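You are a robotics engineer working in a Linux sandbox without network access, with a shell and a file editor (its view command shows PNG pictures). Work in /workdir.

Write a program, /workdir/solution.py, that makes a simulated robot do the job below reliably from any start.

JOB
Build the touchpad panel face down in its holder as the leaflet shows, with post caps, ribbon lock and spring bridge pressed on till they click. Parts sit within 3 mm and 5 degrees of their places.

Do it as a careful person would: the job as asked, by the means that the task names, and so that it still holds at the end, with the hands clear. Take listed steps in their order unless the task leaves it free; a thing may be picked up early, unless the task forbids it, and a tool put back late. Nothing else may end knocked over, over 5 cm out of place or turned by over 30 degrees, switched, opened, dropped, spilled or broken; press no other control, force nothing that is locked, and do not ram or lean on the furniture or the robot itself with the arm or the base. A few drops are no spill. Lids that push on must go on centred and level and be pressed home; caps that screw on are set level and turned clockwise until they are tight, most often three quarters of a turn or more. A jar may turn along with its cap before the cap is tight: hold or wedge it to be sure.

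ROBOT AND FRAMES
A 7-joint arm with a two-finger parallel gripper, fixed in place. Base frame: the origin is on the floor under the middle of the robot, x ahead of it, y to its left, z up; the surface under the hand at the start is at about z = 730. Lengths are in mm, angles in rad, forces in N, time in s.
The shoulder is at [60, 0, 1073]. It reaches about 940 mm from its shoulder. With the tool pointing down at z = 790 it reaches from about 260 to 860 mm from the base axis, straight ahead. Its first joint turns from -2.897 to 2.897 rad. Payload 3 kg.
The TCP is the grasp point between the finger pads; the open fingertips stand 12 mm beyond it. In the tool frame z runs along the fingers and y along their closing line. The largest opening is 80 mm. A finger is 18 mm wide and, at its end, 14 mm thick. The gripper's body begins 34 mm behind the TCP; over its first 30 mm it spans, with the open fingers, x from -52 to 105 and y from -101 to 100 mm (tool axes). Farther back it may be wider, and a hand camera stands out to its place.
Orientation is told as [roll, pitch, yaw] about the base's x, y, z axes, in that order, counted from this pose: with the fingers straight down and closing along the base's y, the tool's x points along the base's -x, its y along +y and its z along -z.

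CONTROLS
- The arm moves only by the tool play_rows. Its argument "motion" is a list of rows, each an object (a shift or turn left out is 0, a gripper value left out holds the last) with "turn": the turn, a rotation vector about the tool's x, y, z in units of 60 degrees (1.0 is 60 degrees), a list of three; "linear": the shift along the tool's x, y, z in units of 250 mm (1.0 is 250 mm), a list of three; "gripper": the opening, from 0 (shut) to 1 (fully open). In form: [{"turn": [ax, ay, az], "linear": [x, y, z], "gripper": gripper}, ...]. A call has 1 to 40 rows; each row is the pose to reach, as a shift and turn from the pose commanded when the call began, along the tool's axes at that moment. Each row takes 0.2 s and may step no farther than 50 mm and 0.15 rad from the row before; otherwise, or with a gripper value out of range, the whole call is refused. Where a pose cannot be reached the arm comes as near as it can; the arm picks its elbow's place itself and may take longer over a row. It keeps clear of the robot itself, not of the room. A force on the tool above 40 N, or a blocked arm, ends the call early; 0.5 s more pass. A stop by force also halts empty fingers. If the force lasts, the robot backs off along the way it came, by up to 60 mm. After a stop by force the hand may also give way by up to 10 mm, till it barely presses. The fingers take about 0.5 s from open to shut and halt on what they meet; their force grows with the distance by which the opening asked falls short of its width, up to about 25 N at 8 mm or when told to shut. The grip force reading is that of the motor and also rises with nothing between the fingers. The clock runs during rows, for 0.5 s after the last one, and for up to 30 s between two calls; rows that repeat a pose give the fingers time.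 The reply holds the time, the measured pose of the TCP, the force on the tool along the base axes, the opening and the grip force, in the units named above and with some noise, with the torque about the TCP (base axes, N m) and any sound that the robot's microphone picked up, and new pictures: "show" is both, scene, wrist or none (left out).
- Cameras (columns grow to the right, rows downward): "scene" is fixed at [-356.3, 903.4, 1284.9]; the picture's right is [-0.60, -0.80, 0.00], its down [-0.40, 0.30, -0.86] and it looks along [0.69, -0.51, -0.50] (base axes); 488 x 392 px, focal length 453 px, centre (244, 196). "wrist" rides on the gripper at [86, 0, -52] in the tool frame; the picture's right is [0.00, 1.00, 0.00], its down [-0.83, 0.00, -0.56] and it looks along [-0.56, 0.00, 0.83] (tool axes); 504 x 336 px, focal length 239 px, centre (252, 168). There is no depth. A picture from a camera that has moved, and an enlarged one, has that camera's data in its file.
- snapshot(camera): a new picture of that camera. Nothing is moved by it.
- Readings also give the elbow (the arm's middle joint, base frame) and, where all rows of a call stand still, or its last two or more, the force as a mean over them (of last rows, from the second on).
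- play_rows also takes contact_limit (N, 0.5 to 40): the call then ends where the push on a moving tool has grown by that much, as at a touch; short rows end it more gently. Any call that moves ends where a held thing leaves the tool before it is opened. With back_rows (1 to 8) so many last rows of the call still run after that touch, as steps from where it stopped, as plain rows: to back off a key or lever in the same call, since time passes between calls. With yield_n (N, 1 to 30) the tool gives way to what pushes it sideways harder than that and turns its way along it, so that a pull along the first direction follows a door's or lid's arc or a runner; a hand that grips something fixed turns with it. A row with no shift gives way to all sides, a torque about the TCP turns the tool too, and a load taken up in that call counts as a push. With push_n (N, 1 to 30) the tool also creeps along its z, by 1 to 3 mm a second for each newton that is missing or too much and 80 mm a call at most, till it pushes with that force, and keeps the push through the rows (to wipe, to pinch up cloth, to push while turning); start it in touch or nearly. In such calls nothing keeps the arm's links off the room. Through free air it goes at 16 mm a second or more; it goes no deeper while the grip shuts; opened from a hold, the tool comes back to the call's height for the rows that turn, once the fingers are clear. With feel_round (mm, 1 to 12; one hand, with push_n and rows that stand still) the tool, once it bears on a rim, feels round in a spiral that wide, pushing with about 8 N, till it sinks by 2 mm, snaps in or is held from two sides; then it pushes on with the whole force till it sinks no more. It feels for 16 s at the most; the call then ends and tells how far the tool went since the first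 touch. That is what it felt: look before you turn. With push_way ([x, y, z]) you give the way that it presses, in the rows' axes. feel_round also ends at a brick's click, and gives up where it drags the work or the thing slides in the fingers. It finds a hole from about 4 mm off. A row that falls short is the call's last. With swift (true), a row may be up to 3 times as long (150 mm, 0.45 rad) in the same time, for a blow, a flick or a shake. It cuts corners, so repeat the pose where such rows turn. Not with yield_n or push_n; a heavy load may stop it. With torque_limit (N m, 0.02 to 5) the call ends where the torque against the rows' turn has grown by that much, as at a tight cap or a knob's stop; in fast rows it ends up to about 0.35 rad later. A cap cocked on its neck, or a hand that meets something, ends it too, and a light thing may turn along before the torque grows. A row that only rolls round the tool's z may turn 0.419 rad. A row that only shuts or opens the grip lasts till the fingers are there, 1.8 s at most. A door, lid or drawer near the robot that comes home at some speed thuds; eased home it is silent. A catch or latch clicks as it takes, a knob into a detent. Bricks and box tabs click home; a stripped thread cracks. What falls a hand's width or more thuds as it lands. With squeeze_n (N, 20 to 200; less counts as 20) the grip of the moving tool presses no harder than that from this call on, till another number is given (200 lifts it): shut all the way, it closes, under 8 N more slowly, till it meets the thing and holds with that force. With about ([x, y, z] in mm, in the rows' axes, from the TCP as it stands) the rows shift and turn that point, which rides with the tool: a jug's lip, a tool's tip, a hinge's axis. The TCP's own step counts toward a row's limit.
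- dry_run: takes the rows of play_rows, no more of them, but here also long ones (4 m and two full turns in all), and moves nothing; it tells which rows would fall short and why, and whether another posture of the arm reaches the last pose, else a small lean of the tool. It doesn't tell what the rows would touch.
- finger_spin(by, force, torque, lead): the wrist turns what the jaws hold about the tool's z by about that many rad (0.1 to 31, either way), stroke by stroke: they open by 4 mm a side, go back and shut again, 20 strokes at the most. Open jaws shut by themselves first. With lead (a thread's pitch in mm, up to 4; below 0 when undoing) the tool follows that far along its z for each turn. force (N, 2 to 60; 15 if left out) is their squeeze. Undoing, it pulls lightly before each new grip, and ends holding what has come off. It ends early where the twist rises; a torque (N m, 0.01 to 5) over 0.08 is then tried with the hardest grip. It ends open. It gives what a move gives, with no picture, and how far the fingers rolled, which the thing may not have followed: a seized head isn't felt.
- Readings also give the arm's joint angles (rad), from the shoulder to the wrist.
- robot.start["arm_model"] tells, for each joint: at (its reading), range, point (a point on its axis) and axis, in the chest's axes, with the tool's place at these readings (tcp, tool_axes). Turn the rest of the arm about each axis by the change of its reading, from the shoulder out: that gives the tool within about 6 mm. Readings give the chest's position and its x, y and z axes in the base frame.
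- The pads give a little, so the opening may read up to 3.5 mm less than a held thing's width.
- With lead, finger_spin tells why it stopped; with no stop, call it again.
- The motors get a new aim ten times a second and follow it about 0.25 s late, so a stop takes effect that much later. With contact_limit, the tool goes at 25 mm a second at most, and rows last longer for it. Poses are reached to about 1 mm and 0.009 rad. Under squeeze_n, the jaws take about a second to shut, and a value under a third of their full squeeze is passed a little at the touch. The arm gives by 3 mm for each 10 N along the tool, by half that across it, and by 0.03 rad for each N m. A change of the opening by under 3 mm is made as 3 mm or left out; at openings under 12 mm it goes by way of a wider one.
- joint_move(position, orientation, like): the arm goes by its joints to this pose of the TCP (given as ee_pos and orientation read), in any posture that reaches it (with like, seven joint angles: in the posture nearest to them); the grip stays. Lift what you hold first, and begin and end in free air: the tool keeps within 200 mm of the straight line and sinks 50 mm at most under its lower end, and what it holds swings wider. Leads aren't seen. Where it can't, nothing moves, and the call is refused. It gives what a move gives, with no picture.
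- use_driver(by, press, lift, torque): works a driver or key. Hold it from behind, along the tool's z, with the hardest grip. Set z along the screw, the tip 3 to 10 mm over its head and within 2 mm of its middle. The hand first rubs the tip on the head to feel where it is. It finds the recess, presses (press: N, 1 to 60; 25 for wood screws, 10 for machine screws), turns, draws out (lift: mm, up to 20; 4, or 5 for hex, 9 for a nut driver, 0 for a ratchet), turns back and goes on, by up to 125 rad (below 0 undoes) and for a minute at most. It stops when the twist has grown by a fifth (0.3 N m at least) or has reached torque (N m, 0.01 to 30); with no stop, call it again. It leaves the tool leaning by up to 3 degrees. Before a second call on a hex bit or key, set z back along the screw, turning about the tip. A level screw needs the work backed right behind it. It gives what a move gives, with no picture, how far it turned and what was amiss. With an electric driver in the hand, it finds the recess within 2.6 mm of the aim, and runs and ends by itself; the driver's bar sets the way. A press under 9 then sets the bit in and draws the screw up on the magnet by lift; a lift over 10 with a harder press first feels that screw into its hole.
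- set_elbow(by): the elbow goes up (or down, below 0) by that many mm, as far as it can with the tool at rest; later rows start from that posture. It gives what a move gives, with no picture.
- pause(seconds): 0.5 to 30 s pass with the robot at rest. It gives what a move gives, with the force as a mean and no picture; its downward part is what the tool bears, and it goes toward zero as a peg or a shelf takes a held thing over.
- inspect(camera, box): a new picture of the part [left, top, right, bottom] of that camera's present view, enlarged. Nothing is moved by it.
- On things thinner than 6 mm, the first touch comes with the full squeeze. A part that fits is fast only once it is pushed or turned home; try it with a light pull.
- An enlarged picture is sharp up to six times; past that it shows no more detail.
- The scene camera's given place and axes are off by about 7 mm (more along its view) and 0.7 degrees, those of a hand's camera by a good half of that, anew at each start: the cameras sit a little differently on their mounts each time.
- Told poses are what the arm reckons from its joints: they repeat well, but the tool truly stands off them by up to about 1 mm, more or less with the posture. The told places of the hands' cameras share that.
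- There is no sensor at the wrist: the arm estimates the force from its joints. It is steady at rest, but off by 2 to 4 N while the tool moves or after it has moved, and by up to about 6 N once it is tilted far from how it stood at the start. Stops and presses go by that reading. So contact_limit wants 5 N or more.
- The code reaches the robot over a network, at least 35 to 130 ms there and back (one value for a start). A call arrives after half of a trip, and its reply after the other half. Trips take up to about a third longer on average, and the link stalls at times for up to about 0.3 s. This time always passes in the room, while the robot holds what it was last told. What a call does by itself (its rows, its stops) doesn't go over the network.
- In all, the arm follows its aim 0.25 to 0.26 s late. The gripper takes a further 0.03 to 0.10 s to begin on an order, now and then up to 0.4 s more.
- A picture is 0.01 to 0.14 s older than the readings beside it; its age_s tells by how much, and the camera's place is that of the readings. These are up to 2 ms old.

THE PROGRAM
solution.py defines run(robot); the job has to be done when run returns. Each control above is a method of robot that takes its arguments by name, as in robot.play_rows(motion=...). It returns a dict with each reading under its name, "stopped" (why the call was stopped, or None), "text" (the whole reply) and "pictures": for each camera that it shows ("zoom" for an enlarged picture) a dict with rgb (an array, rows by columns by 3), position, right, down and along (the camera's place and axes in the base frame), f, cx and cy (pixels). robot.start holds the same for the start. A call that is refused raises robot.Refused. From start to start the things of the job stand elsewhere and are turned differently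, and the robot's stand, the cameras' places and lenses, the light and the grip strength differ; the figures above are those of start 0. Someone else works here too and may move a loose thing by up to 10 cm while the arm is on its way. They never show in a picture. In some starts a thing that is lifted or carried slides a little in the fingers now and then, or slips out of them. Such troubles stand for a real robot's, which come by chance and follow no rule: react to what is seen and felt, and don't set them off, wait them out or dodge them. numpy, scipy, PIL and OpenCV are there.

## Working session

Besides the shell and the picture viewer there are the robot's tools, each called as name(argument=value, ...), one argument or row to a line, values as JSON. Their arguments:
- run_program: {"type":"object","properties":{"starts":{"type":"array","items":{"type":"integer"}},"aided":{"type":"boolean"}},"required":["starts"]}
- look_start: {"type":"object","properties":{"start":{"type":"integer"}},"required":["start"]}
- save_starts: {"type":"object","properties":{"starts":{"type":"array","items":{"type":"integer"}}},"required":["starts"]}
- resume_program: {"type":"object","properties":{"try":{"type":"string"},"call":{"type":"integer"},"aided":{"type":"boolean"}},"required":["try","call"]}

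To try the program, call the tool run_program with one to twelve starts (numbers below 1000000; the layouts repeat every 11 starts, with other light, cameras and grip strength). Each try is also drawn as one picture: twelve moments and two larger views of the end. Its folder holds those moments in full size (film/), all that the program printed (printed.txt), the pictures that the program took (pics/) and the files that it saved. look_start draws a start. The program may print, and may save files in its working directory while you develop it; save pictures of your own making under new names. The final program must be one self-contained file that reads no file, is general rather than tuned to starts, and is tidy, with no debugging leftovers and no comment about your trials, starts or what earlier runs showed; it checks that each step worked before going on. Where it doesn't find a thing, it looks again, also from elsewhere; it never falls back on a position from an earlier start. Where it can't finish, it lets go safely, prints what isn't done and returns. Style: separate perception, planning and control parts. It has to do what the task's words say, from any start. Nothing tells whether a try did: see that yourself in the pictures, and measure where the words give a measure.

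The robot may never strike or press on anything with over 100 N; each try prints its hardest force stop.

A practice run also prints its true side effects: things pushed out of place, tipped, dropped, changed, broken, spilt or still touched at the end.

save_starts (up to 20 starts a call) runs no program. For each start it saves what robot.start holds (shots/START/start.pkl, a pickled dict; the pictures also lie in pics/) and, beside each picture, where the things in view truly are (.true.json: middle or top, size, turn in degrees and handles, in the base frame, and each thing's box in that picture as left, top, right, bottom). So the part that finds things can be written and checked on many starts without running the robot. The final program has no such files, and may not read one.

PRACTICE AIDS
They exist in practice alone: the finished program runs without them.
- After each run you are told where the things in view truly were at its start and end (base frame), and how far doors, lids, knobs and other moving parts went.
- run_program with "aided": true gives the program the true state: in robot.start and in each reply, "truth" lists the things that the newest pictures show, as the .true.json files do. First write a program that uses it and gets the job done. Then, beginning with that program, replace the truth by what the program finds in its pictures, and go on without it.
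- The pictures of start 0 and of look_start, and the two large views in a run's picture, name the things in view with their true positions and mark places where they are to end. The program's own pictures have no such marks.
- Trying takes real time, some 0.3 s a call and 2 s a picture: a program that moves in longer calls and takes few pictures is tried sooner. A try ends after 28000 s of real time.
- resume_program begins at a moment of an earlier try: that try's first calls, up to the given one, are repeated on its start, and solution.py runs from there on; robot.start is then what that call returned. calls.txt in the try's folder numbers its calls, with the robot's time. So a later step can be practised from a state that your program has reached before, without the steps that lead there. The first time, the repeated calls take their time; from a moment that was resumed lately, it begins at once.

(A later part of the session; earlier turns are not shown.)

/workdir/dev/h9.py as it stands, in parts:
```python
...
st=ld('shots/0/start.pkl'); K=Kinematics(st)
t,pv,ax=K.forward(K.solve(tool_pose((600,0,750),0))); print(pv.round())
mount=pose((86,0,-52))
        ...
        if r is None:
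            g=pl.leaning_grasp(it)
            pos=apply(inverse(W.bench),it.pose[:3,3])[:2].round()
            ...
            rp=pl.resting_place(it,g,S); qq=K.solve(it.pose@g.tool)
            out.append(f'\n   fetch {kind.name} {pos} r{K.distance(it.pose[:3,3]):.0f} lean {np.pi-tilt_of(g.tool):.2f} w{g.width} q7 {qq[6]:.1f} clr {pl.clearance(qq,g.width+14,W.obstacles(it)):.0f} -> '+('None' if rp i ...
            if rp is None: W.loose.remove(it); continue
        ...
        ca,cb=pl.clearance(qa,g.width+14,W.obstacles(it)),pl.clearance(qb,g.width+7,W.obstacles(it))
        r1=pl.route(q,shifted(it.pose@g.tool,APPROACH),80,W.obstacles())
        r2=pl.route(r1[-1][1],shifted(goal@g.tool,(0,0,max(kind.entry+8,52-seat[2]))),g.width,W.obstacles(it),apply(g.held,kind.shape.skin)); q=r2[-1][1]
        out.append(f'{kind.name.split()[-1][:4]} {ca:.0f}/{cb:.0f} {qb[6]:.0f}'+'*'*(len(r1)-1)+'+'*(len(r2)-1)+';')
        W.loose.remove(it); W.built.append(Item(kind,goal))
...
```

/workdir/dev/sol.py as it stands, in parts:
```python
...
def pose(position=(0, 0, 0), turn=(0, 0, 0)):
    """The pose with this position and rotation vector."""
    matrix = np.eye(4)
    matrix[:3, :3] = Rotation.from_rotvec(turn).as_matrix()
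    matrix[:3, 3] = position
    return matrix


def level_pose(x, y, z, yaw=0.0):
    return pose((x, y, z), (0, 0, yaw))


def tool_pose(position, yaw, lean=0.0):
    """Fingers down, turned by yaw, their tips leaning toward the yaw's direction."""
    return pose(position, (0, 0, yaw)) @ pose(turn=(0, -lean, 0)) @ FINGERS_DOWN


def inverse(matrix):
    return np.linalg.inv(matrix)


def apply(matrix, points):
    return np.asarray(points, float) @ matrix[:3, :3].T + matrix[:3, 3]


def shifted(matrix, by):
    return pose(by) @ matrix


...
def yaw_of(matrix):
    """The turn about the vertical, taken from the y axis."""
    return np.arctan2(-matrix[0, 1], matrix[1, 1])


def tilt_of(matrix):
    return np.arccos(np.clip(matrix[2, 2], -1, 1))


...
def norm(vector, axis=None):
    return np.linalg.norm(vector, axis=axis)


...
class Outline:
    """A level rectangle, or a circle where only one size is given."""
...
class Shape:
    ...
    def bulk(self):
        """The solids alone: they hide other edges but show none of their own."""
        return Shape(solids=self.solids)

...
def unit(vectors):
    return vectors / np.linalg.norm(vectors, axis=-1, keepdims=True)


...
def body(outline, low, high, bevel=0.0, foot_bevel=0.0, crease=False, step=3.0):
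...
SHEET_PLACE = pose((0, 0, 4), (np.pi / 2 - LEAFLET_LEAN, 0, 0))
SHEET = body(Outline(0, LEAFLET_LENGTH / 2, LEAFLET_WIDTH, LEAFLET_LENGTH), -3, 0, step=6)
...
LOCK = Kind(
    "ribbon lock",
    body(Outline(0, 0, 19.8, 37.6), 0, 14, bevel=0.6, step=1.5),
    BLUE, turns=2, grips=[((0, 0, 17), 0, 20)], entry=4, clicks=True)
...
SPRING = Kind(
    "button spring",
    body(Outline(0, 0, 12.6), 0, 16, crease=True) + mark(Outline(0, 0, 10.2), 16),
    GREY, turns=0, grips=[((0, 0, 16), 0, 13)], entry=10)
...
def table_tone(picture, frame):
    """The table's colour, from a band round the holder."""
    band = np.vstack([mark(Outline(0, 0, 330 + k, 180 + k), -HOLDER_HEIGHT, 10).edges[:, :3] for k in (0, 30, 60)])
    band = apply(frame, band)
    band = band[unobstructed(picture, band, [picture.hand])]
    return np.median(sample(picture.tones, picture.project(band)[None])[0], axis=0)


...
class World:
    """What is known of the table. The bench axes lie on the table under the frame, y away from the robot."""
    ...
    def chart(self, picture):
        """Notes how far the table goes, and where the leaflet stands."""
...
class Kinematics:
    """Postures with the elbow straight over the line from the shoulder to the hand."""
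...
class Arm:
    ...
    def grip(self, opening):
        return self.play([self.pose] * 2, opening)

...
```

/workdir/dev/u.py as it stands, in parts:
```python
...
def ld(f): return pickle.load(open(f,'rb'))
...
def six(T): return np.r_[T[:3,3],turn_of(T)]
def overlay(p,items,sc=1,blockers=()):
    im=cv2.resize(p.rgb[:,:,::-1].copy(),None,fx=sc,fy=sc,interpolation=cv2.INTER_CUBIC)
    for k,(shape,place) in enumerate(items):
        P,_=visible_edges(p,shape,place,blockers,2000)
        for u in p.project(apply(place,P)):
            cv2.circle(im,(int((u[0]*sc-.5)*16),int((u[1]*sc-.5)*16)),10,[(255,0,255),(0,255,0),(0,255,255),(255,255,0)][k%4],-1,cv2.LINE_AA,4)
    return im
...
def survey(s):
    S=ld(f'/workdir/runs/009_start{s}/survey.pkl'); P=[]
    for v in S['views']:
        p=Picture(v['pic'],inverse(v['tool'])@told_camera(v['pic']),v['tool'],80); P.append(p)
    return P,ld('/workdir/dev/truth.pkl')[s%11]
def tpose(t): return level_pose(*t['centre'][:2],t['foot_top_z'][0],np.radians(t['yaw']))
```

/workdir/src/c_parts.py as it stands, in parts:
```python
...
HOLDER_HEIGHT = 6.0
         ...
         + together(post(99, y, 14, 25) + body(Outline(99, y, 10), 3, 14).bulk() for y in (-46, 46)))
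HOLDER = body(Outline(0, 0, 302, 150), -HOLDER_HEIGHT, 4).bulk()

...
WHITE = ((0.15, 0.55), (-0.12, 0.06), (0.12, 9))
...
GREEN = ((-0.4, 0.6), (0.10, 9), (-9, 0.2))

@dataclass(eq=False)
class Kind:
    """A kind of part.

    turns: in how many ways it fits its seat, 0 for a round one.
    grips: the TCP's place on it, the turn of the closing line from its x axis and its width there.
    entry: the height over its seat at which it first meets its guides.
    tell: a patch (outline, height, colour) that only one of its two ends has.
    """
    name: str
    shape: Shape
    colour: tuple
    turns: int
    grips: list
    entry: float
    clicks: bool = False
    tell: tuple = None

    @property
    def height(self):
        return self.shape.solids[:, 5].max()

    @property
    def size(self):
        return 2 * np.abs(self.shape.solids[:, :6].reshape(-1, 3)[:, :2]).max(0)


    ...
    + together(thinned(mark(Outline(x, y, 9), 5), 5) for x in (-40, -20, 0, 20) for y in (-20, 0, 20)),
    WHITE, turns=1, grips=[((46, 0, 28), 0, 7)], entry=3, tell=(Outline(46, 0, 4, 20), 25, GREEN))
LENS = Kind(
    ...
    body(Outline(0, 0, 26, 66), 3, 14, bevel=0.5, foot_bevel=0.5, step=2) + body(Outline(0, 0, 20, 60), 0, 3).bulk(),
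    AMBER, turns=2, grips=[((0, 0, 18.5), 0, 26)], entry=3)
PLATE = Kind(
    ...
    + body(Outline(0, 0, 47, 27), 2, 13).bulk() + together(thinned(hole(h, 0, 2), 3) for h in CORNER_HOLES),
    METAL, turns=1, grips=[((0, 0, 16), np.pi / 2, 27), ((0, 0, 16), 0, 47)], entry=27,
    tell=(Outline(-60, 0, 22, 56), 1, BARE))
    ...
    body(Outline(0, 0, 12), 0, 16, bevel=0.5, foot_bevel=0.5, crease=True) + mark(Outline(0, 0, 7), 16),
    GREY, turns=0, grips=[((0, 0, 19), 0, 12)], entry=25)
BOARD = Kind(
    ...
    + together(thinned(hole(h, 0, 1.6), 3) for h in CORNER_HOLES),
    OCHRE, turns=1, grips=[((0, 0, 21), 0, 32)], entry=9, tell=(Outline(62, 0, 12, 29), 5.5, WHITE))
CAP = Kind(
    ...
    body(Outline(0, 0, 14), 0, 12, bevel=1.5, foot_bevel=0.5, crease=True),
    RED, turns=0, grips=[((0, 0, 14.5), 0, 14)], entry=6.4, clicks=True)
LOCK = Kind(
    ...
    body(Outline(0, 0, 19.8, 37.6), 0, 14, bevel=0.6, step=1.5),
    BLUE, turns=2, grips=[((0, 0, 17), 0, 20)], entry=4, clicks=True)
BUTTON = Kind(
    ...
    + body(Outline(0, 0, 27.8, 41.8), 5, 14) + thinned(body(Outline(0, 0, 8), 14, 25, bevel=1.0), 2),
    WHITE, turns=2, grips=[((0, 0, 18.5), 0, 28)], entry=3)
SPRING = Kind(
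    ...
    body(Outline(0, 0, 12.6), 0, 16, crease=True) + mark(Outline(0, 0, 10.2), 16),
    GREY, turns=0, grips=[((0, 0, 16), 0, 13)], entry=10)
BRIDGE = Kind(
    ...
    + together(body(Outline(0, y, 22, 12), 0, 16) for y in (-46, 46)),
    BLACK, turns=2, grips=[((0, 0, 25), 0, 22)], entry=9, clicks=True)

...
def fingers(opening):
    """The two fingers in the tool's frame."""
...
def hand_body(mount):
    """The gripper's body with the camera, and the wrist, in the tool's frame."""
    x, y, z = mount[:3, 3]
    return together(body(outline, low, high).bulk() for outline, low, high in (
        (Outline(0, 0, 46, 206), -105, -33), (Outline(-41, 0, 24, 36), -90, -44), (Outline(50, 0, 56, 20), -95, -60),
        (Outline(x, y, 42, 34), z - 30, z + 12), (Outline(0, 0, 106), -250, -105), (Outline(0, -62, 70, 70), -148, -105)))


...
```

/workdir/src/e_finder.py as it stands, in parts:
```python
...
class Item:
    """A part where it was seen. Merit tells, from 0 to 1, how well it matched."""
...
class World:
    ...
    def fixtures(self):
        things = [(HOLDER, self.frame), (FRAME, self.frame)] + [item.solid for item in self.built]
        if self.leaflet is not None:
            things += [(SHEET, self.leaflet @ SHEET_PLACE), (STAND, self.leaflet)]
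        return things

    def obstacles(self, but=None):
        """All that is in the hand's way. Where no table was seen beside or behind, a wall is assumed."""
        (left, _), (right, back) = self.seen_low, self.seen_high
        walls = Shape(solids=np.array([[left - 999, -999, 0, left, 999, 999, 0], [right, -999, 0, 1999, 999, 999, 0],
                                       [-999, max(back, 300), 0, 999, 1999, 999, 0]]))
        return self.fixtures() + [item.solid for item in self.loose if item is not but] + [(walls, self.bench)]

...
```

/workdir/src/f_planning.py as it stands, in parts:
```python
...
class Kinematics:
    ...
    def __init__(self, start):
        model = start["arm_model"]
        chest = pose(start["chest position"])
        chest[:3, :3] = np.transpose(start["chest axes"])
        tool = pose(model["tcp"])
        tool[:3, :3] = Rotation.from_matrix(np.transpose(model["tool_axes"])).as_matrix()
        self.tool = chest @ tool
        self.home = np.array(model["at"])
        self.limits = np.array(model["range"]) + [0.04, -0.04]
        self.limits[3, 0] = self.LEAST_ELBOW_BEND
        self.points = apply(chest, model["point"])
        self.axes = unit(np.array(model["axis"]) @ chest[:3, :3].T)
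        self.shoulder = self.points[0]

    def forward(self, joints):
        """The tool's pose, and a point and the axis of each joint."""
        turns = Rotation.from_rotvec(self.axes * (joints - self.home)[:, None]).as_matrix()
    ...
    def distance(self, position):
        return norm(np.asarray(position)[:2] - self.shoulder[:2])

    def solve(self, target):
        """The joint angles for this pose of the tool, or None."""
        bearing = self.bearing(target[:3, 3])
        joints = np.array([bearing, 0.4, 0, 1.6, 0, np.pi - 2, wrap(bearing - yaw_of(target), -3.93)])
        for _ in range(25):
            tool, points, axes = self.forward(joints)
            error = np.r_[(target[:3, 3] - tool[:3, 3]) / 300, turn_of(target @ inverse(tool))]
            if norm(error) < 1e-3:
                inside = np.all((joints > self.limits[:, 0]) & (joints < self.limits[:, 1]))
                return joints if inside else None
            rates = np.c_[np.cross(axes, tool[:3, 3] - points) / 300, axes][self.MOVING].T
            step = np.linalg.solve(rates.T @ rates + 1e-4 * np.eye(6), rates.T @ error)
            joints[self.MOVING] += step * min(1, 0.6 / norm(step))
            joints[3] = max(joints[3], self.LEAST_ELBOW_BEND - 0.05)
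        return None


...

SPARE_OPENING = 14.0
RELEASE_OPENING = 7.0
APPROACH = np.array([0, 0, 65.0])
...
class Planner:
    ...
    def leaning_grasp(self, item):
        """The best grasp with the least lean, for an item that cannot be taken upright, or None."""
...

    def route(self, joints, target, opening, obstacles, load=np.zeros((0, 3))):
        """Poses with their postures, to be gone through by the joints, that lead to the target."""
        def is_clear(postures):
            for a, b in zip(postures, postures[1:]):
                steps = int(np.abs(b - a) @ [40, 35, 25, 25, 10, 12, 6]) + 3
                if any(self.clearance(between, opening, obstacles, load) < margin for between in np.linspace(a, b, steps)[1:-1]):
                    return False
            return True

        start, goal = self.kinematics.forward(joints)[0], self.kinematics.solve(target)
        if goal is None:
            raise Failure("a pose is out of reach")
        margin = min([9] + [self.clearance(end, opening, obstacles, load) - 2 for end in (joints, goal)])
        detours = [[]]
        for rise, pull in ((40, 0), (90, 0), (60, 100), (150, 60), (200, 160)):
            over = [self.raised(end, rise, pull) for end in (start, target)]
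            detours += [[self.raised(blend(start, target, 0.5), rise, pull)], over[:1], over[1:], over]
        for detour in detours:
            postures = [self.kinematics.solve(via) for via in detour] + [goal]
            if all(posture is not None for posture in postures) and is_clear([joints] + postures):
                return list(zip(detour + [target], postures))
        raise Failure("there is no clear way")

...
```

View /workdir/view/t.png

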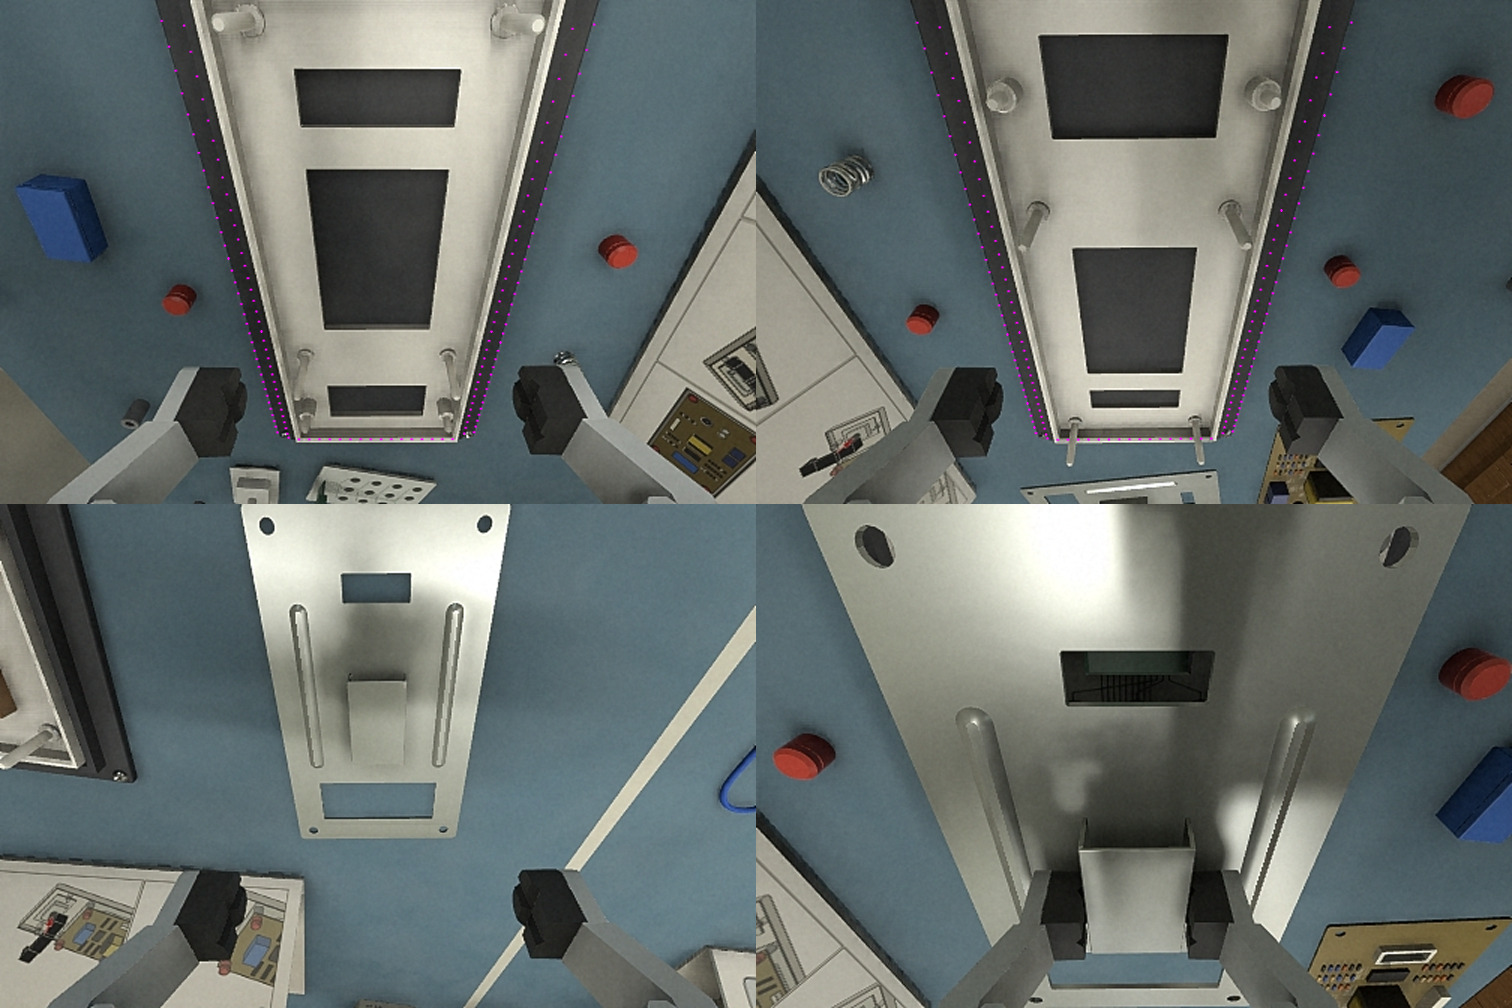

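```bash
cd /workdir && python3 - <<'E'
s=open('src/c_parts.py').read()
s=s.replace("HOLDER = body(Outline(0, 0, 302, 150), -HOLDER_HEIGHT, 4).bulk()","HOLDER = (body(Outline(0, 0, 302, 150), -HOLDER_HEIGHT, 0) + body(Outline(0, 0, 284, 130), 0, 6)).bulk()")
s=s.replace('''@dataclass(eq=False)
class Kind:''','''@dataclass
class Grip:
    """A pair of faces to hold a part by, which reach from low to high. The fingertips go to the
    height tips, at x on the part's x axis, and close at this turn from that axis."""
    width: float
    low: float
    tips: float
    high: float
    turn: float = 0.0
    x: float = 0.0


ACROSS = np.pi / 2


@dataclass(eq=False)
class Kind:''')
s=s.replace("    grips: the TCP's place on it, the turn of the closing line from its x axis and its width there.\n","    grips: the first is for fitting it, the others only for moving it on the table.\n")
for a,b in [
("    WHITE, turns=1, grips=[((46, 0, 28), 0, 7)], entry=3, tell=(Outline(46, 0, 4, 20), 25, GREEN))",
 "    WHITE, turns=1, grips=[Grip(7, 5, 16, 31, x=46), Grip(26, 5, 17, 31, ACROSS, x=46)], entry=3,\n    tell=(Outline(46, 0, 4, 20), 25, GREEN))"),
("grips=[((0, 0, 18.5), 0, 26)]","grips=[Grip(26, 0, 6.5, 14), Grip(66, 0, 5, 14, ACROSS)]"),
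("grips=[((0, 0, 16), np.pi / 2, 27), ((0, 0, 16), 0, 47)]","grips=[Grip(27, 2, 4, 13, ACROSS), Grip(47, 2, 4, 13)]"),
("grips=[((0, 0, 19), 0, 12)]","grips=[Grip(12, 0, 7, 16)]"),
("grips=[((0, 0, 21), 0, 32)], entry=9, tell","grips=[Grip(32, 7, 9, 23), Grip(31, 13, 14, 23, ACROSS)], entry=9,\n    tell"),
("grips=[((0, 0, 14.5), 0, 14)]","grips=[Grip(14, 0, 2.5, 12)]"),
("grips=[((0, 0, 17), 0, 20)]","grips=[Grip(20, 0, 5, 14), Grip(38, 0, 4, 14, ACROSS)]"),
("grips=[((0, 0, 18.5), 0, 28)]","grips=[Grip(28, 5, 6.5, 14), Grip(42, 5, 6.5, 14, ACROSS)]"),
("grips=[((0, 0, 16), 0, 13)]","grips=[Grip(13, 0, 4, 16)]"),
("grips=[((0, 0, 25), 0, 22)]","grips=[Grip(22, 0, 13, 26), Grip(40, 20, 21, 26, ACROSS)]")]:
    assert a in s,a; s=s.replace(a,b)
open('src/c_parts.py','w').write(s)
s=open('src/f_planning.py').read()
a=s.index('SPARE_OPENING'); b=s.index('    def route(')
s=s[:a]+'''APPROACH = pose((0, 0, -65))


@dataclass
class Grasp:
    """The tool's pose in a part's frame, the part's width there and the opening to come with."""
    tool: np.ndarray
    width: float
    opening: float

    @property
    def held(self):
        return inverse(self.tool)

    @property
    def release(self):
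        return self.width + 7


def grasp_on(grip, turn=0.0, lean=0.0, roll=0.0, skew=0.0):
    """A grasp that is turned about the vertical, leans about the closing line and rolls it out of
    the level; closing takes out the skew. None where the fingers would not get enough hold."""
    opening = grip.width / np.cos(skew) + 18 * abs(np.tan(skew)) + (14 if roll == 0 else 10)
    tips = max(grip.tips, grip.low + 1 + (opening / 2 + 12) * abs(np.sin(roll)))
    if opening > 80 or tips + grip.width / 2 * abs(np.sin(roll)) > grip.high - 4:
        return None
    pads = pose((grip.x, 0, tips + 6), (0, 0, grip.turn + np.pi / 2 + turn + skew)) @ pose(turn=(roll, 0, 0))
    return Grasp(pads @ tool_pose((0, 0, 0), 0, lean) @ pose((0, 0, -6)), grip.width, opening)


class Planner:
    """Chooses grasps and routes that the arm reaches and that keep it clear of all that is known."""

    def __init__(self, kinematics, world, mount):
        self.kinematics, self.world = kinematics, world
        self.hand = hand_body(mount).skin

    def clearance(self, joints, opening, obstacles, load=np.zeros((0, 3)), most=15.0):
        """The gap round the hand, the forearm and the load (points in the tool's frame)."""
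        tool, pivots, _ = self.kinematics.forward(joints)
        points = apply(tool, np.vstack([self.hand, fingers(round(opening)).skin, load]))
        forearm = np.linspace(pivots[3], pivots[5], 6)
        above_table = points[:len(self.hand), 2].min() - self.world.table_z - 3
        return min([above_table] + [distance(points, *thing, most) for thing in obstacles]
                   + [distance(forearm, *thing, most + 70) - 70 for thing in obstacles[-3:]])

    def stance(self, tool, opening, obstacles):
        """The cost of coming to this pose along the fingers, infinite where that cannot be done."""
        there = self.kinematics.solve(tool)
        room = 0 if there is None else self.clearance(there, opening, obstacles)
        before = self.kinematics.solve(tool @ APPROACH) if room > 0.5 else None
        if before is None:
            return np.inf
        room = min([room] + [self.clearance(there + share * (before - there), opening, obstacles) for share in (0.3, 1)])
        return 0.3 * abs(there[6]) + 0.5 * abs(there[4]) + 8 / room if room > 0.5 else np.inf

    def turns(self, item):
        """The turns of a grip that come into question."""
        if item.kind.turns:
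            return np.array([0, np.pi])
        return yaw_of(self.world.bench) - yaw_of(item.pose) + np.arange(24) * np.pi / 12

    def to_seat(self, item, seat, place=None):
        """The best upright grasp of the item (were it at this place) with its pose on the seat, or None."""
        kind, obstacles = item.kind, self.world.obstacles(but=item)
        item = item if place is None else Item(kind, place)
        grasps = [grasp_on(kind.grips[0], turn) for turn in self.turns(item)]
        options = sorted(((self.stance(item.pose @ grasp.tool, grasp.opening, obstacles), grasp) for grasp in grasps),
                         key=lambda option: option[0])
        plans = [(np.inf, None, None)]
        for cost, grasp in options[:2 if kind.turns else 1]:
            ends = {0: np.arange(4) * np.pi / 2 - yaw_of(grasp.tool), 1: [0], 2: [0, np.pi]}[kind.turns]
            for goal in (seat @ level_pose(0, 0, 0, end) for end in ends if cost < np.inf):
                plans.append((cost + 2 * self.stance(goal @ grasp.tool, grasp.release, obstacles), grasp, goal))
        cost, grasp, goal = min(plans, key=lambda plan: plan[0])
        return (grasp, goal) if cost < np.inf else None

    def any_grasp(self, item):
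        """The least crooked grasp of an item that cannot be taken upright, or None."""
        obstacles = self.world.obstacles(but=item)
        skews = (0, -0.2, 0.2, -0.4, 0.4, -0.6, 0.6) if item.kind.turns else (0,)
        choices = product(range(len(item.kind.grips)), self.turns(item), np.arange(-6, 7) * 0.13, np.arange(-3, 4) * 0.1, skews)

        def crookedness(choice):
            number, _, lean, roll, skew = choice
            return 1.5 * number + 3 * abs(lean) + 9 * abs(roll) + abs(skew) * (2 + item.kind.size.max() / 25)

        least, best = np.inf, None
        for choice in sorted(choices, key=crookedness):
            if crookedness(choice) + 0.6 > least:
                break
            grasp = grasp_on(item.kind.grips[choice[0]], *choice[1:])
            if grasp is not None:
                cost = crookedness(choice) + self.stance(item.pose @ grasp.tool, grasp.opening, obstacles)
                if cost < least:
                    least, best = cost, grasp
                    best.dbg = np.round(choice, 2), round(cost, 1)  #DBG
        return best

    def resting_place(self, item, grasp, seat):
        """A free place near the item where it can be set down and taken upright, or None."""
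        bench, obstacles = self.world.bench, self.world.obstacles(but=item)
        grid = apply(bench, [(x, y, 0) for x in range(-400, 401, 20) for y in range(-160, 161, 20)])
        for position in sorted(grid, key=lambda position: norm(position - item.pose[:3, 3])):
            if self.kinematics.distance(position) > 770:
                continue
            swing = self.kinematics.bearing(position) - self.kinematics.bearing(item.pose[:3, 3])
            for turn in (0, -0.6, 0.6, -1.2, 1.2) if item.kind.turns else (0,):
                place = level_pose(*position, yaw_of(item.pose) + swing + turn)
                rims = apply(place, np.vstack(item.kind.shape.rims))
                if (apply(inverse(bench), rims)[:, 1].min() > self.world.seen_low[1] + 20
                        and min(distance(rims, *thing) for thing in obstacles) > 12
                        and self.stance(place @ grasp.tool, grasp.opening, obstacles) < 3
                        and self.to_seat(item, seat, place)):
                    return place
        return None

'''+s[b:]
s=s.replace('''        bearing = self.bearing(target[:3, 3])
        joints =''','''        if norm(apply(target, (0, 0, -self.wrist_height)) - self.shoulder) > self.span:
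            return None
        bearing = self.bearing(target[:3, 3])
        joints =''')
s=s.replace('''        self.shoulder = self.points[0]
''','''        self.shoulder = self.points[0]
        self.wrist_height = norm(self.points[6] - self.tool[:3, 3])
        self.span = norm(np.diff(self.points[[1, 3, 5, 6]], axis=0), 1).sum()
''')
open('src/f_planning.py','w').write(s)
s=open('src/e_finder.py').read()
s=s.replace("return self.fixtures() + [item.solid for item in self.loose if item is not but] + [(walls, self.bench)]","return [item.solid for item in self.loose if item is not but] + self.fixtures() + [(walls, self.bench)]")
open('src/e_finder.py','w').write(s)
s=open('dev/h9.py').read()
s=s.replace("pl.leaning_grasp(it)","pl.any_grasp(it)").replace("lean {np.pi-tilt_of(g.tool):.2f} w{g.width}","{g.dbg} t{time.time()-t0:.0f}").replace("g.width+14","g.opening").replace("shifted(it.pose@g.tool,APPROACH)","it.pose@g.tool@APPROACH").replace("t,pv,ax=","#")
s=s.replace("out.append(f'{kind.name.split()[-1][:4]} {ca:.0f}/{cb:.0f} {qb[6]:.0f}'+'*'*(len(r1)-1)+'+'*(len(r2)-1)+';')","out+=[f'{kind.name.split()[-1][:4]} {ca:.0f}/{cb:.0f} {qb[6]:.0f};']*int(ca<8 or abs(qb[6])>2.5)")
open('dev/h9.py','w').write(s)
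E
python3 dev/h9.py 0 1 2 3 4 5 > /tmp/a.txt 2>&1 & (sleep 1; python3 dev/h9.py 6 7 8 9 10 > /tmp/b.txt 2>&1); wait; cat /tmp/a.txt /tmp/b.txt
```

```text
0 [-739. -243.] [544. 431.] 9.5s 
   fetch backing plate [-363.  169.] r840 (array([ 0.  ,  3.14, -0.39,  0.1 ,  0.  ]), np.float64(3.4)) t1 q7 1.8 clr 15 -> [-340.  100.]
1 [-848. -251.] [543. 427.] 8.6s touc 11/12 -3; cap 1/5 -0;
2 [-684. -248.] [552. 435.] 10.6s 
   fetch backing plate [-377.   87.] r829 (array([0.  , 0.  , 0.26, 0.  , 0.  ]), np.float64(1.6)) t1 q7 0.8 clr 15 -> [-340.   40.] butt 6/2 0;
3 [-743. -246.] [541. 419.] 9.2s 
   fetch backing plate [-366.  139.] r816 (array([0.  , 3.14, 0.13, 0.  , 0.  ]), np.float64(1.0)) t1 q7 0.3 clr 15 -> [-340.  100.]
4 [-790. -247.] [545. 391.] 10.6s 
   fetch touchpad [259. 115.] r818 (array([ 1.  ,  3.14,  0.39, -0.1 ,  0.  ]), np.float64(4.2)) t0 q7 -0.4 clr 15 -> [260.  60.] 
   fetch backing plate [-391.  103.] r860 (array([0.  , 3.14, 0.39, 0.  , 0.  ]), np.float64(2.1)) t1 q7 0.1 clr 9 -> [-340.   20.] 
   fetch post cap [186. 158.] r840 (array([ 0.  , -2.74,  0.26,  0.  ,  0.  ]), np.float64(2.3)) t8 q7 -0.3 clr 6 -> [200.  80.]
5 [-745. -249.] [548. 375.] 10.4s 
   fetch backing plate [-361.   98.] r864 (array([ 0.  ,  0.  , -0.52,  0.  , -0.2 ]), np.float64(5.0)) t1 q7 -3.3 clr 15 -> [-300.   20.] cap 1/5 0; 
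   fetch ribbon lock [ 55. 106.] r768 (array([1., 0., 0., 0., 0.]), np.float64(2.6)) t8 q7 0.4 clr 8 -> [200.  60.] butt 6/2 -0;
6 [-832. -250.] [552. 431.] 14.4s 
   NO ribbon lock [333. 235.] r817 butt 7/2 -0; 
   fetch spring bridge [477. -37.] r671 (array([ 0.  ,  3.14,  0.13,  0.  , -0.4 ]), np.float64(3.6)) t14 q7 0.5 clr 15 -> [400. -40.]
7 [-730. -249.] [549. 405.] 10.9s 
   fetch backing plate [-334.   89.] r844 (array([1.  , 0.  , 0.39, 0.  , 0.  ]), np.float64(3.6)) t1 q7 -0.0 clr 9 -> [-300.   20.] 
   fetch grey spacer [-34. 161.] r828 (array([ 0.  , -1.66,  0.26,  0.  ,  0.  ]), np.float64(1.4)) t3 q7 0.1 clr 14 -> [-40. 100.] 
   fetch post cap [187. 174.] r847 (array([0.  , 1.38, 0.39, 0.  , 0.  ]), np.float64(2.4)) t8 q7 -0.3 clr 7 -> [160. 100.]
8 [-726. -245.] [544. 424.] 9.9s
9 [-752. -251.] [543. 424.] 9.8s touc 15/12 -3;
10 [-796. -251.] [540. 424.] 9.0s 
   NO button spring [375. 224.] r870
```

```bash
cd /workdir && cat > dev/h11.py <<'E'
from u import *
st=ld('shots/0/start.pkl'); K=Kinematics(st)
mount=pose((86,0,-52))
s=int(sys.argv[1]); kind={6:LOCK,10:SPRING}[s]
P,T=survey(s+11); F=tpose([t for t in T if t['name']=='panel frame'][0])
W=World(F,table_tone(P[1],F))
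for k in (1,0,2,4,5): W.chart(P[k])
if s==6: W.leaflet=W.bench@level_pose(85.5,171.9,0,.087)
it=[Item(kind,tpose(t)) for t in T if t['name']==kind.name][0]; print(six(inverse(W.bench)@it.pose),six(inverse(W.bench)@W.leaflet))
pl=Planner(K,W,mount); ob=W.obstacles(); R=[]
for yaw in np.arange(0,2*np.pi,.1):
  for lean in np.arange(-.9,.91,.1):
    for roll in np.arange(-.5,.51,.1):
        T_=pose(it.pose[:3,3]+[0,0,10+abs(roll)*15],(0,0,yaw_of(W.bench)+yaw))@pose(turn=(roll,0,0))@tool_pose((0,0,0),0,lean)@pose((0,0,-6))
        q=K.solve(T_)
        if q is None: continue
        c=pl.clearance(q,26,ob,most=30)
        if c>-5: R.append((c,yaw,lean,roll,q[3],q[4],q[5],q[6]))
R=np.array(R); print(len(R))
for r in np.arange(0,.51,.1):
    A=R[abs(abs(R[:,3])-r)<.01]; print(A[np.argsort(-A[:,0])[:3]].round(2))
p=P[4]; cv2.imwrite(f'view/c{s}.png',overlay(p,[(SHEET,W.leaflet@SHEET_PLACE)],sc=2))
E
python3 dev/h11.py 6 > /tmp/a.txt 2>&1 & (sleep 1; python3 dev/h11.py 10 > /tmp/b.txt 2>&1); wait; cat /tmp/a.txt /tmp/b.txt; python3 -c "
import cv2,numpy as np; cv2.imwrite('view/t.png',np.hstack([cv2.imread('view/c6.png')[:,:800],cv2.imread('view/c10.png')[:,:800]]))"
```

```text
[333.047 235.467   0.      0.      0.      2.932] [ 85.5   171.9     0.      0.      0.      0.087]
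1006
[[ 7.72  2.3   0.4  -0.    0.7   0.46  0.96 -1.46]
 [ 7.54  5.2  -0.7  -0.    1.04  0.99  0.69  1.43]
 [ 6.34  5.2  -0.6  -0.    1.02  0.82  0.69  1.58]]
[[12.2   5.3  -0.6  -0.1   0.79  0.74  0.93  1.64]
 [10.81  5.3  -0.7  -0.1   0.84  0.88  0.91  1.52]
 [10.79  5.4  -0.7  -0.1   0.65  0.82  1.05  1.52]]
[[ 8.38  5.2  -0.6  -0.2   0.74  0.75  0.98  1.77]
 [ 8.36  5.1  -0.6  -0.2   0.88  0.8   0.86  1.8 ]
 [ 7.36  2.8   0.4  -0.2   0.64  0.51  1.02 -2.02]]
[[12.02  0.4  -0.1   0.3   0.62  0.35  1.01  0.51]
 [ 6.85  0.3  -0.1   0.3   0.75  0.35  0.92  0.59]
 [ 6.83  2.9   0.4  -0.3   0.78  0.59  0.92 -2.23]]
[[ 8.26  0.3  -0.    0.4   1.04  0.46  0.64  0.48]
 [ 6.53  0.5  -0.1   0.4   0.7   0.47  0.98  0.31]
 [ 6.52  3.6   0.1  -0.4   0.75  0.48  0.94 -2.8 ]]
[[-0.64  3.9  -0.   -0.5   0.74  0.59  0.96 -3.16]
 [-0.65  0.8  -0.    0.5   0.67  0.58  1.01 -0.03]
 [-0.65  0.7  -0.    0.5   0.82  0.61  0.9   0.02]]
[375.474 224.153   0.      0.      0.      1.868] [ 89.182 157.952   0.273   0.001  -0.      0.019]
209
[[-1.23  4.5  -0.5  -0.    0.62  0.22  0.55 -3.54]
 [-1.28  4.4  -0.5  -0.    0.66  0.13  0.52 -3.37]
 [-2.11  4.4  -0.6  -0.    0.82  0.23  0.32 -3.46]]
[[-0.83  4.4  -0.5  -0.1   0.6   0.29  0.57 -3.47]
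 [-1.29  4.2  -0.5  -0.1   0.7   0.12  0.48 -3.14]
 [-1.32  4.3  -0.5  -0.1   0.66  0.21  0.52 -3.31]]
[[-0.    5.1  -0.8   0.2   0.7   1.06  0.55  1.37]
 [-0.54  5.1  -0.7   0.2   0.69  0.86  0.54  1.56]
 [-0.9   3.7  -0.5  -0.2   0.73 -0.26  0.46 -2.32]]
[[-0.56  5.3  -0.6   0.3   0.61  0.72  0.61  1.47]
 [-0.59  5.2  -0.6   0.3   0.71  0.71  0.51  1.55]
 [-0.6   3.9  -0.4  -0.3   0.64  0.22  0.56 -2.88]]
[[ 0.95  2.3   0.3  -0.4   0.63  0.25  0.57 -1.42]
 [ 0.42  3.3  -0.3  -0.4   0.71 -0.07  0.5  -2.06]
 [ 0.32  3.4  -0.3  -0.4   0.71  0.03  0.5  -2.24]]
[[-0.6   2.9  -0.   -0.5   0.69  0.2   0.52 -1.93]
 [-0.6   2.5  -0.   -0.5   0.7  -0.2   0.52 -1.22]
 [-0.62  2.8  -0.   -0.5   0.72  0.11  0.49 -1.76]]
```

View /workdir/view/t.png

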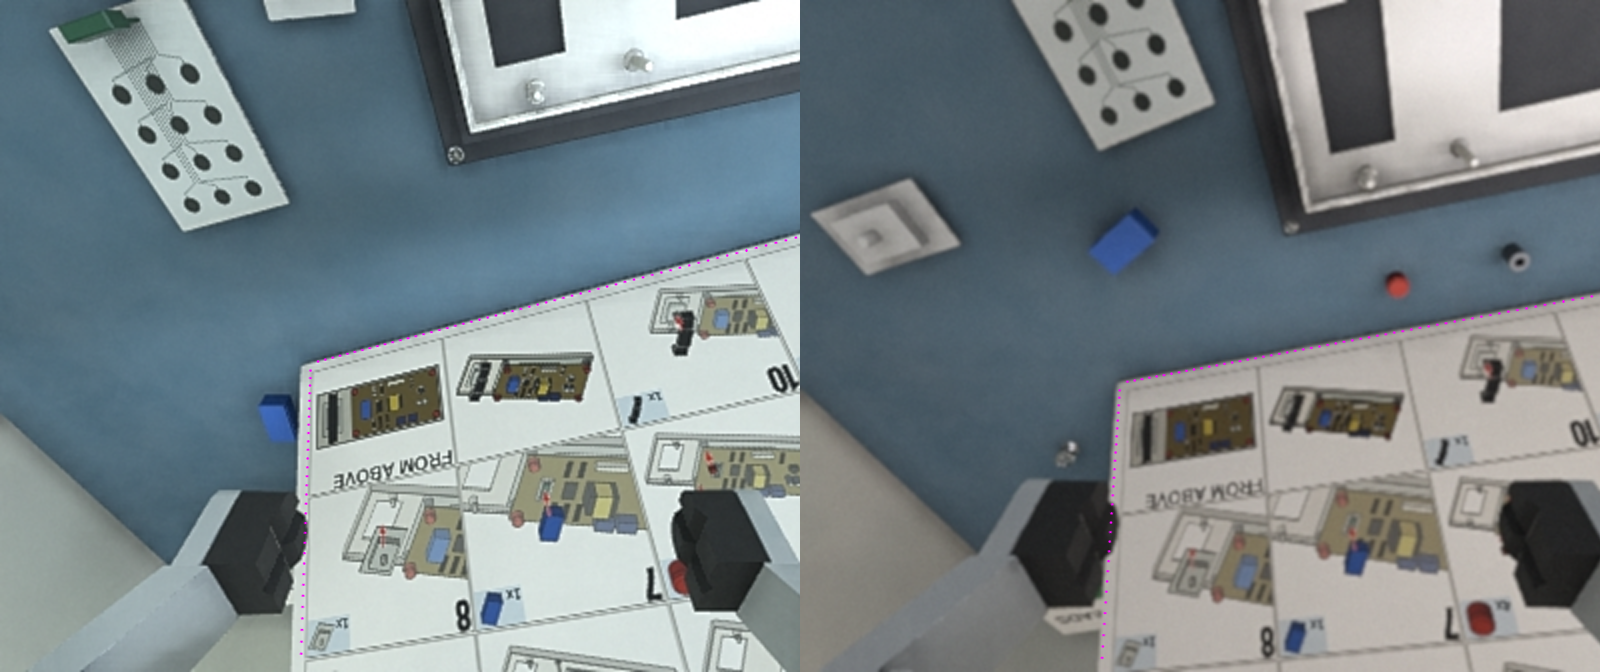

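```bash
cd /workdir && cat > dev/h12.py <<'E'
from u import *
from scipy.optimize import differential_evolution
st=ld('shots/0/start.pkl'); K=Kinematics(st)
mount=pose((86,0,-52))
s=int(sys.argv[1]); kind={6:LOCK,10:SPRING}[s]
P,T=survey(s+11); F=tpose([t for t in T if t['name']=='panel frame'][0])
W=World(F,table_tone(P[1],F))
for k in (1,0,2,4,5): W.chart(P[k])
if s==6: W.leaflet=W.bench@level_pose(87,171.9,0,.087)
it=[Item(kind,tpose(t)) for t in T if t['name']==kind.name][0]
pl=Planner(K,W,mount); slab=body(Outline(0,148,420,297),-60,0).bulk(); ob=[(slab,W.leaflet@SHEET_PLACE),W.obstacles()[-1]]
foot=np.vstack(kind.shape.rims); foot=apply(it.pose,foot)-it.pose[:3,3]
def mk(x):
    yaw,lean,roll,off,dx=x; a=yaw_of(W.bench)+yaw; c=np.array([-np.sin(a),np.cos(a),0]); w=2*np.abs(foot@c).max()
    op=min(80,w+2*abs(off)+8); tips=max(4,1+(op/2+12)*abs(np.sin(roll)))
    T_=pose(it.pose[:3,3]+[0,0,tips+6],(0,0,a))@pose((dx,off,0),turn=(roll,0,0))@tool_pose((0,0,0),0,lean)@pose((0,0,-6))
    return T_,op,kind.height-4-tips-(w/2)*abs(np.sin(roll))-max(0,-off*np.sin(roll))
def f(x):
    T_,op,ov=mk(x); fl=apply(T_,(0,0,-207)); z=T_[:3,2]; d=fl-K.shoulder; d=d-z*(d@z); wc=fl-88*unit(d); reach=716-norm(wc-K.shoulder)
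    pts=apply(T_,np.vstack([pl.hand,fingers(round(op)).skin])); c=min([distance(pts,*o,40) for o in ob]+[pts[:len(pl.hand),2].min()-730])
    return -(c+5*min(reach,0)+10*min(ov,0))
for lo,hi in ((1.6,3.2),(4.7,6.3)):
  for rm,dx in ((1e-3,1e-3),(1e-3,4),(.3,4)):
    r=differential_evolution(f,[(lo,hi),(-.95,.95),(-rm,rm),(-32,32),(-dx,dx)],popsize=12,maxiter=40,seed=1,polish=False,tol=0)
    T_,op,ov=mk(r.x); print(round(-r.fun,1),r.x.round(2),round(op),K.solve(T_))
E
python3 dev/h12.py 6 > /tmp/a.txt 2>&1 & (sleep 1; python3 dev/h12.py 10 > /tmp/b.txt 2>&1); wait; cat /tmp/a.txt /tmp/b.txt
```

```text
8.0 [ 2.74  0.42 -0.   31.8  -0.  ] 80 [ 0.275  1.393  0.     0.654  0.456  1.182 -1.872]
10.3 [ 2.74  0.4  -0.   31.9  -3.94] 80 [ 0.275  1.388  0.     0.661  0.436  1.175 -1.867]
13.9 [ 2.94  0.37 -0.09 31.75 -3.91] 80 [ 0.271  1.389  0.     0.654  0.415  1.172 -2.081]
12.4 [ 5.26 -0.72  0.   31.98 -0.  ] 80 [0.249 1.481 0.    0.606 0.863 0.88  1.54 ]
14.6 [ 5.27 -0.69 -0.   31.96  4.  ] 80 [0.248 1.473 0.    0.612 0.82  0.886 1.564]
15.8 [ 5.39 -0.68  0.1  31.32  3.92] 80 [0.254 1.465 0.    0.621 0.816 0.873 1.414]
-4.7 [ 1.89  0.53 -0.   24.39 -0.  ] 69 [ 0.314  1.46   0.     0.635  0.567  0.739 -1.159]
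-2.2 [ 1.9   0.51  0.   23.38 -3.93] 67 [ 0.31   1.454  0.     0.639  0.539  0.754 -1.146]
9.7 [ 2.16  0.42 -0.15 21.99 -3.76] 65 [ 0.31   1.433  0.     0.656  0.432  0.763 -1.37 ]
11.0 [  5.16  -0.74   0.   -19.    -0.  ] 58 None
13.7 [  5.16  -0.7    0.   -18.68   3.96] 58 [0.274 1.485 0.    0.608 0.84  0.794 1.648]
15.3 [  5.24  -0.67   0.1  -15.2    3.96] 51 [0.278 1.482 0.    0.61  0.792 0.767 1.559]
```

```bash
cd /workdir && python3 - <<'E'
import re
s=open('src/c_parts.py').read()
a=s.index('@dataclass\nclass Grip'); b=s.index('@dataclass(eq=False)\nclass Kind')
s=s[:a]+'''@dataclass
class Grip:
    """The block that a part is held by. The fingers close over its width, at this turn from the
    part's x axis and at x on it, with their tips at this height."""
    width: float
    length: float
    tips: float
    turn: float = 0.0
    x: float = 0.0


'''+s[b:]
s=s.replace("    grips: the first is for fitting it, the others only for moving it on the table.\n","").replace("    grips: list\n","    grip: Grip\n")
for k,g in zip(re.findall(r"grips=\[.*?\]",s),["Grip(7, 26, 16, x=46)","Grip(26, 66, 6.5)","Grip(27, 47, 4, turn=np.pi / 2)","Grip(12, 12, 7)","Grip(32, 31, 10)","Grip(14, 14, 2.5)","Grip(20, 38, 5)","Grip(28, 42, 6.5)","Grip(13, 13, 4)","Grip(22, 104, 13)"]):
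    s=s.replace(k,'grip='+g)
s=s.replace(",\n    tell=",", tell=")
open('src/c_parts.py','w').write(s)
s=open('src/f_planning.py').read()
a=s.index('@dataclass\nclass Grasp'); b=s.index('class Planner')
s=s[:a]+'''@dataclass
class Grasp:
    """The tool's pose in a part's frame, the part's pose in the tool's frame
    once the fingers have shut, and the opening to come with."""
    tool: np.ndarray
    held: np.ndarray
    opening: float


def grasp_on(kind, turn=0.0, lean=0.0, offset=0.0):
    """The kind's grip, turned about the vertical, leaning about the closing line and shifted along it.
    Shutting the fingers draws the part over by the offset."""
    grip = kind.grip
    along, across = abs(np.cos(turn)) + 1e-6, abs(np.sin(turn)) + 1e-6
    span = min(grip.width * along + grip.length * across, (grip.width + 18 * across) / along,
               (grip.length + 18 * along) / across) if kind.turns else grip.width
    tool = tool_pose((grip.x, 0, grip.tips + 6), grip.turn + np.pi / 2 + turn, lean) @ pose((0, 0, -6))
    return Grasp(tool @ pose((0, offset, 0)), inverse(tool), span + 2 * abs(offset) + (10 if offset else 14))


'''+s[b:]
a=s.index('    def stance('); b=s.index('    def resting_place')
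s=s[:a]+'''    def stance(self, tool, opening, obstacles, load=NO_LOAD):
        """The cost of coming to this pose along the fingers, infinite where that cannot be done."""
        there = self.kinematics.solve(tool)
        room = 0 if there is None else self.clearance(there, opening, obstacles, load)
        before = self.kinematics.solve(tool @ APPROACH) if room > 0.5 else None
        if before is None:
            return np.inf
        room = min([room] + [self.clearance(there + share * (before - there), opening, obstacles) for share in (0.3, 1)])
        return 0.3 * abs(there[6]) + 0.5 * abs(there[4]) + 8 / room if room > 0.5 else np.inf

    def all_round(self, item, count):
        """Turns of the item's grip, starting from one that is square to the item, or to the table."""
        first = 0 if item.kind.turns else yaw_of(self.world.bench) - yaw_of(item.pose)
        return first + np.arange(count) * 2 * np.pi / count

    def to_seat(self, item, seat, place=None):
        """The best upright grasp of the item (were it at this place) with its pose on the seat, or None."""
        kind, obstacles = item.kind, self.world.obstacles(but=item)
        item = item if place is None else Item(kind, place)
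        grasps = [grasp_on(kind, turn) for turn in self.all_round(item, 2 if kind.turns else 24)]
        options = sorted(((self.stance(item.pose @ grasp.tool, grasp.opening, obstacles), grasp) for grasp in grasps),
                         key=lambda option: option[0])
        plans = [(np.inf, None, None)]
        for cost, grasp in options[:2 if kind.turns else 1]:
            ends = {0: np.arange(4) * np.pi / 2 - yaw_of(grasp.tool), 1: [0], 2: [0, np.pi]}[kind.turns]
            for goal in (seat @ level_pose(0, 0, 0, end) for end in ends if cost < np.inf):
                release = self.stance(goal @ grasp.tool, kind.grip.width + RELEASE, obstacles)
                plans.append((cost + 2 * release, grasp, goal))
        cost, grasp, goal = min(plans, key=lambda plan: plan[0])
        return (grasp, goal) if cost < np.inf else None

    def any_grasp(self, item):
        """The least crooked grasp of an item that cannot be taken upright, or None."""
        def crookedness(choice):
            turn, lean, offset = choice
            skew = abs(np.sin(2 * turn)) * (1 + kind.size.max() / 60) + abs(np.sin(turn)) if kind.turns else 0
            return 2 * abs(lean) + abs(offset) / 20 + skew

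        kind, obstacles = item.kind, self.world.obstacles(but=item)
        choices = product(self.all_round(item, 48), np.arange(-8, 9) * 0.1, np.arange(-5, 6) * 6)
        least, best = np.inf, None
        for choice in sorted(choices, key=crookedness):
            if crookedness(choice) + 0.6 > least:
                break
            grasp = grasp_on(kind, *choice)
            if grasp.opening <= 80:
                between = np.linspace((0, -grasp.opening / 2, 9), (0, grasp.opening / 2, 9), 12)
                cost = crookedness(choice) + self.stance(item.pose @ grasp.tool, grasp.opening, obstacles, between)
                if cost < least:
                    least, best = cost, grasp
                    best.dbg = np.round(choice, 2).tolist(), round(float(cost), 1)  #DBG
        return best

'''+s[b:]
s=s.replace("self.stance(place @ grasp.tool, grasp.opening, obstacles) < 3","self.stance(place @ inverse(grasp.held), grasp.opening, obstacles) < 3")
s=s.replace("load=np.zeros((0, 3))","load=NO_LOAD").replace("APPROACH = pose((0, 0, -65))\n","APPROACH = pose((0, 0, -65))\nRELEASE = 7.0\nNO_LOAD = np.zeros((0, 3))\n")
s=s.replace('''        if norm(apply(target, (0, 0, -self.wrist_height)) - self.shoulder) > self.span:
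            return None
''','''        if not self.spans(target):
            return None
''')
s=s.replace('''        self.wrist_height = norm(self.points[6] - self.tool[:3, 3])
        self.span = norm(np.diff(self.points[[1, 3, 5, 6]], axis=0), 1).sum()
''','''        self.wrist = apply(inverse(self.tool), self.points[5])
        self.span = norm(np.diff(self.points[[1, 3, 5]], axis=0), 1).sum()
''')
s=s.replace('''    def solve(self, target):''','''    def spans(self, target):
        """Whether the stretched arm is long enough. The wrist lies on a circle round the tool's axis."""
        shoulder = apply(inverse(target), self.shoulder)
        return np.hypot(norm(shoulder[:2]) - norm(self.wrist[:2]), shoulder[2] - self.wrist[2]) < self.span

    def solve(self, target):''')
open('src/f_planning.py','w').write(s)
s=open('dev/h9.py').read().replace("g.width","kind.grip.width"); open('dev/h9.py','w').write(s)
E
python3 dev/h9.py 0 1 2 3 4 5 > /tmp/a.txt 2>&1 & (sleep 1; python3 dev/h9.py 6 7 8 9 10 > /tmp/b.txt 2>&1); wait; cat /tmp/a.txt /tmp/b.txt
```

```text
0 [-739. -243.] [544. 431.] 9.1s 
   fetch backing plate [-363.  169.] r840 ([3.14, -0.5, -6.0], 2.6) t1 q7 1.8 clr 15 -> [-340.  100.]
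1 [-848. -251.] [543. 427.] 8.3s touc 11/12 -3; cap 1/5 -0;
2 [-684. -248.] [552. 435.] 9.6s 
   fetch backing plate [-377.   87.] r829 ([0.0, 0.3, 0.0], 1.5) t1 q7 0.8 clr 15 -> [-340.   40.] butt 6/2 0;
3 [-743. -246.] [541. 419.] 8.7s 
   fetch backing plate [-366.  139.] r816 ([3.14, 0.2, 0.0], 1.1) t1 q7 0.3 clr 15 -> [-340.  100.]
4 [-790. -247.] [545. 391.] 12.1s 
   fetch touchpad [259. 115.] r818 ([4.71, 0.4, 6.0], 2.9) t0 q7 -0.5 clr 15 -> [260.  60.] 
   fetch backing plate [-391.  103.] r860 ([3.14, 0.4, 0.0], 1.9) t1 q7 0.1 clr 8 -> [-340.   20.] 
   fetch post cap [186. 158.] r840 ([-2.74, 0.3, 0.0], 2.1) t10 q7 -0.3 clr 6 -> [200.  80.]
5 [-745. -249.] [548. 375.] 11.3s 
   fetch backing plate [-361.   98.] r864 ([6.15, -0.5, 0.0], 3.8) t2 q7 -3.4 clr 15 -> [-300.   20.] cap 1/5 0; 
   fetch ribbon lock [ 55. 106.] r768 ([1.57, 0.0, 0.0], 2.1) t9 q7 0.4 clr 8 -> [200.  60.] butt 6/2 -0;
6 [-832. -250.] [552. 431.] 18.7s 
   NO ribbon lock [333. 235.] r817 butt 7/2 -0; 
   fetch spring bridge [477. -37.] r671 ([3.14, 0.3, 24.0], 2.6) t18 q7 0.0 clr 10 -> [400. -40.]
7 [-730. -249.] [549. 405.] 9.4s 
   fetch backing plate [-334.   89.] r844 ([4.71, 0.3, 0.0], 2.1) t1 q7 -0.0 clr 15 -> [-300.   20.] 
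   fetch grey spacer [-34. 161.] r828 ([-1.66, 0.2, 0.0], 1.0) t2 q7 0.1 clr 15 -> [-40. 100.] 
   fetch post cap [187. 174.] r847 ([7.53, 0.3, 0.0], 1.2) t7 q7 -0.0 clr 15 -> [160. 100.]
8 [-726. -245.] [544. 424.] 8.5s
9 [-752. -251.] [543. 424.] 9.1s touc 15/12 -3;
10 [-796. -251.] [540. 424.] 11.7s 
   fetch button spring [375. 224.] r870 ([1.67, -0.7, -18.0], 4.5) t11 q7 1.7 clr 6 -> [320. 140.]
```

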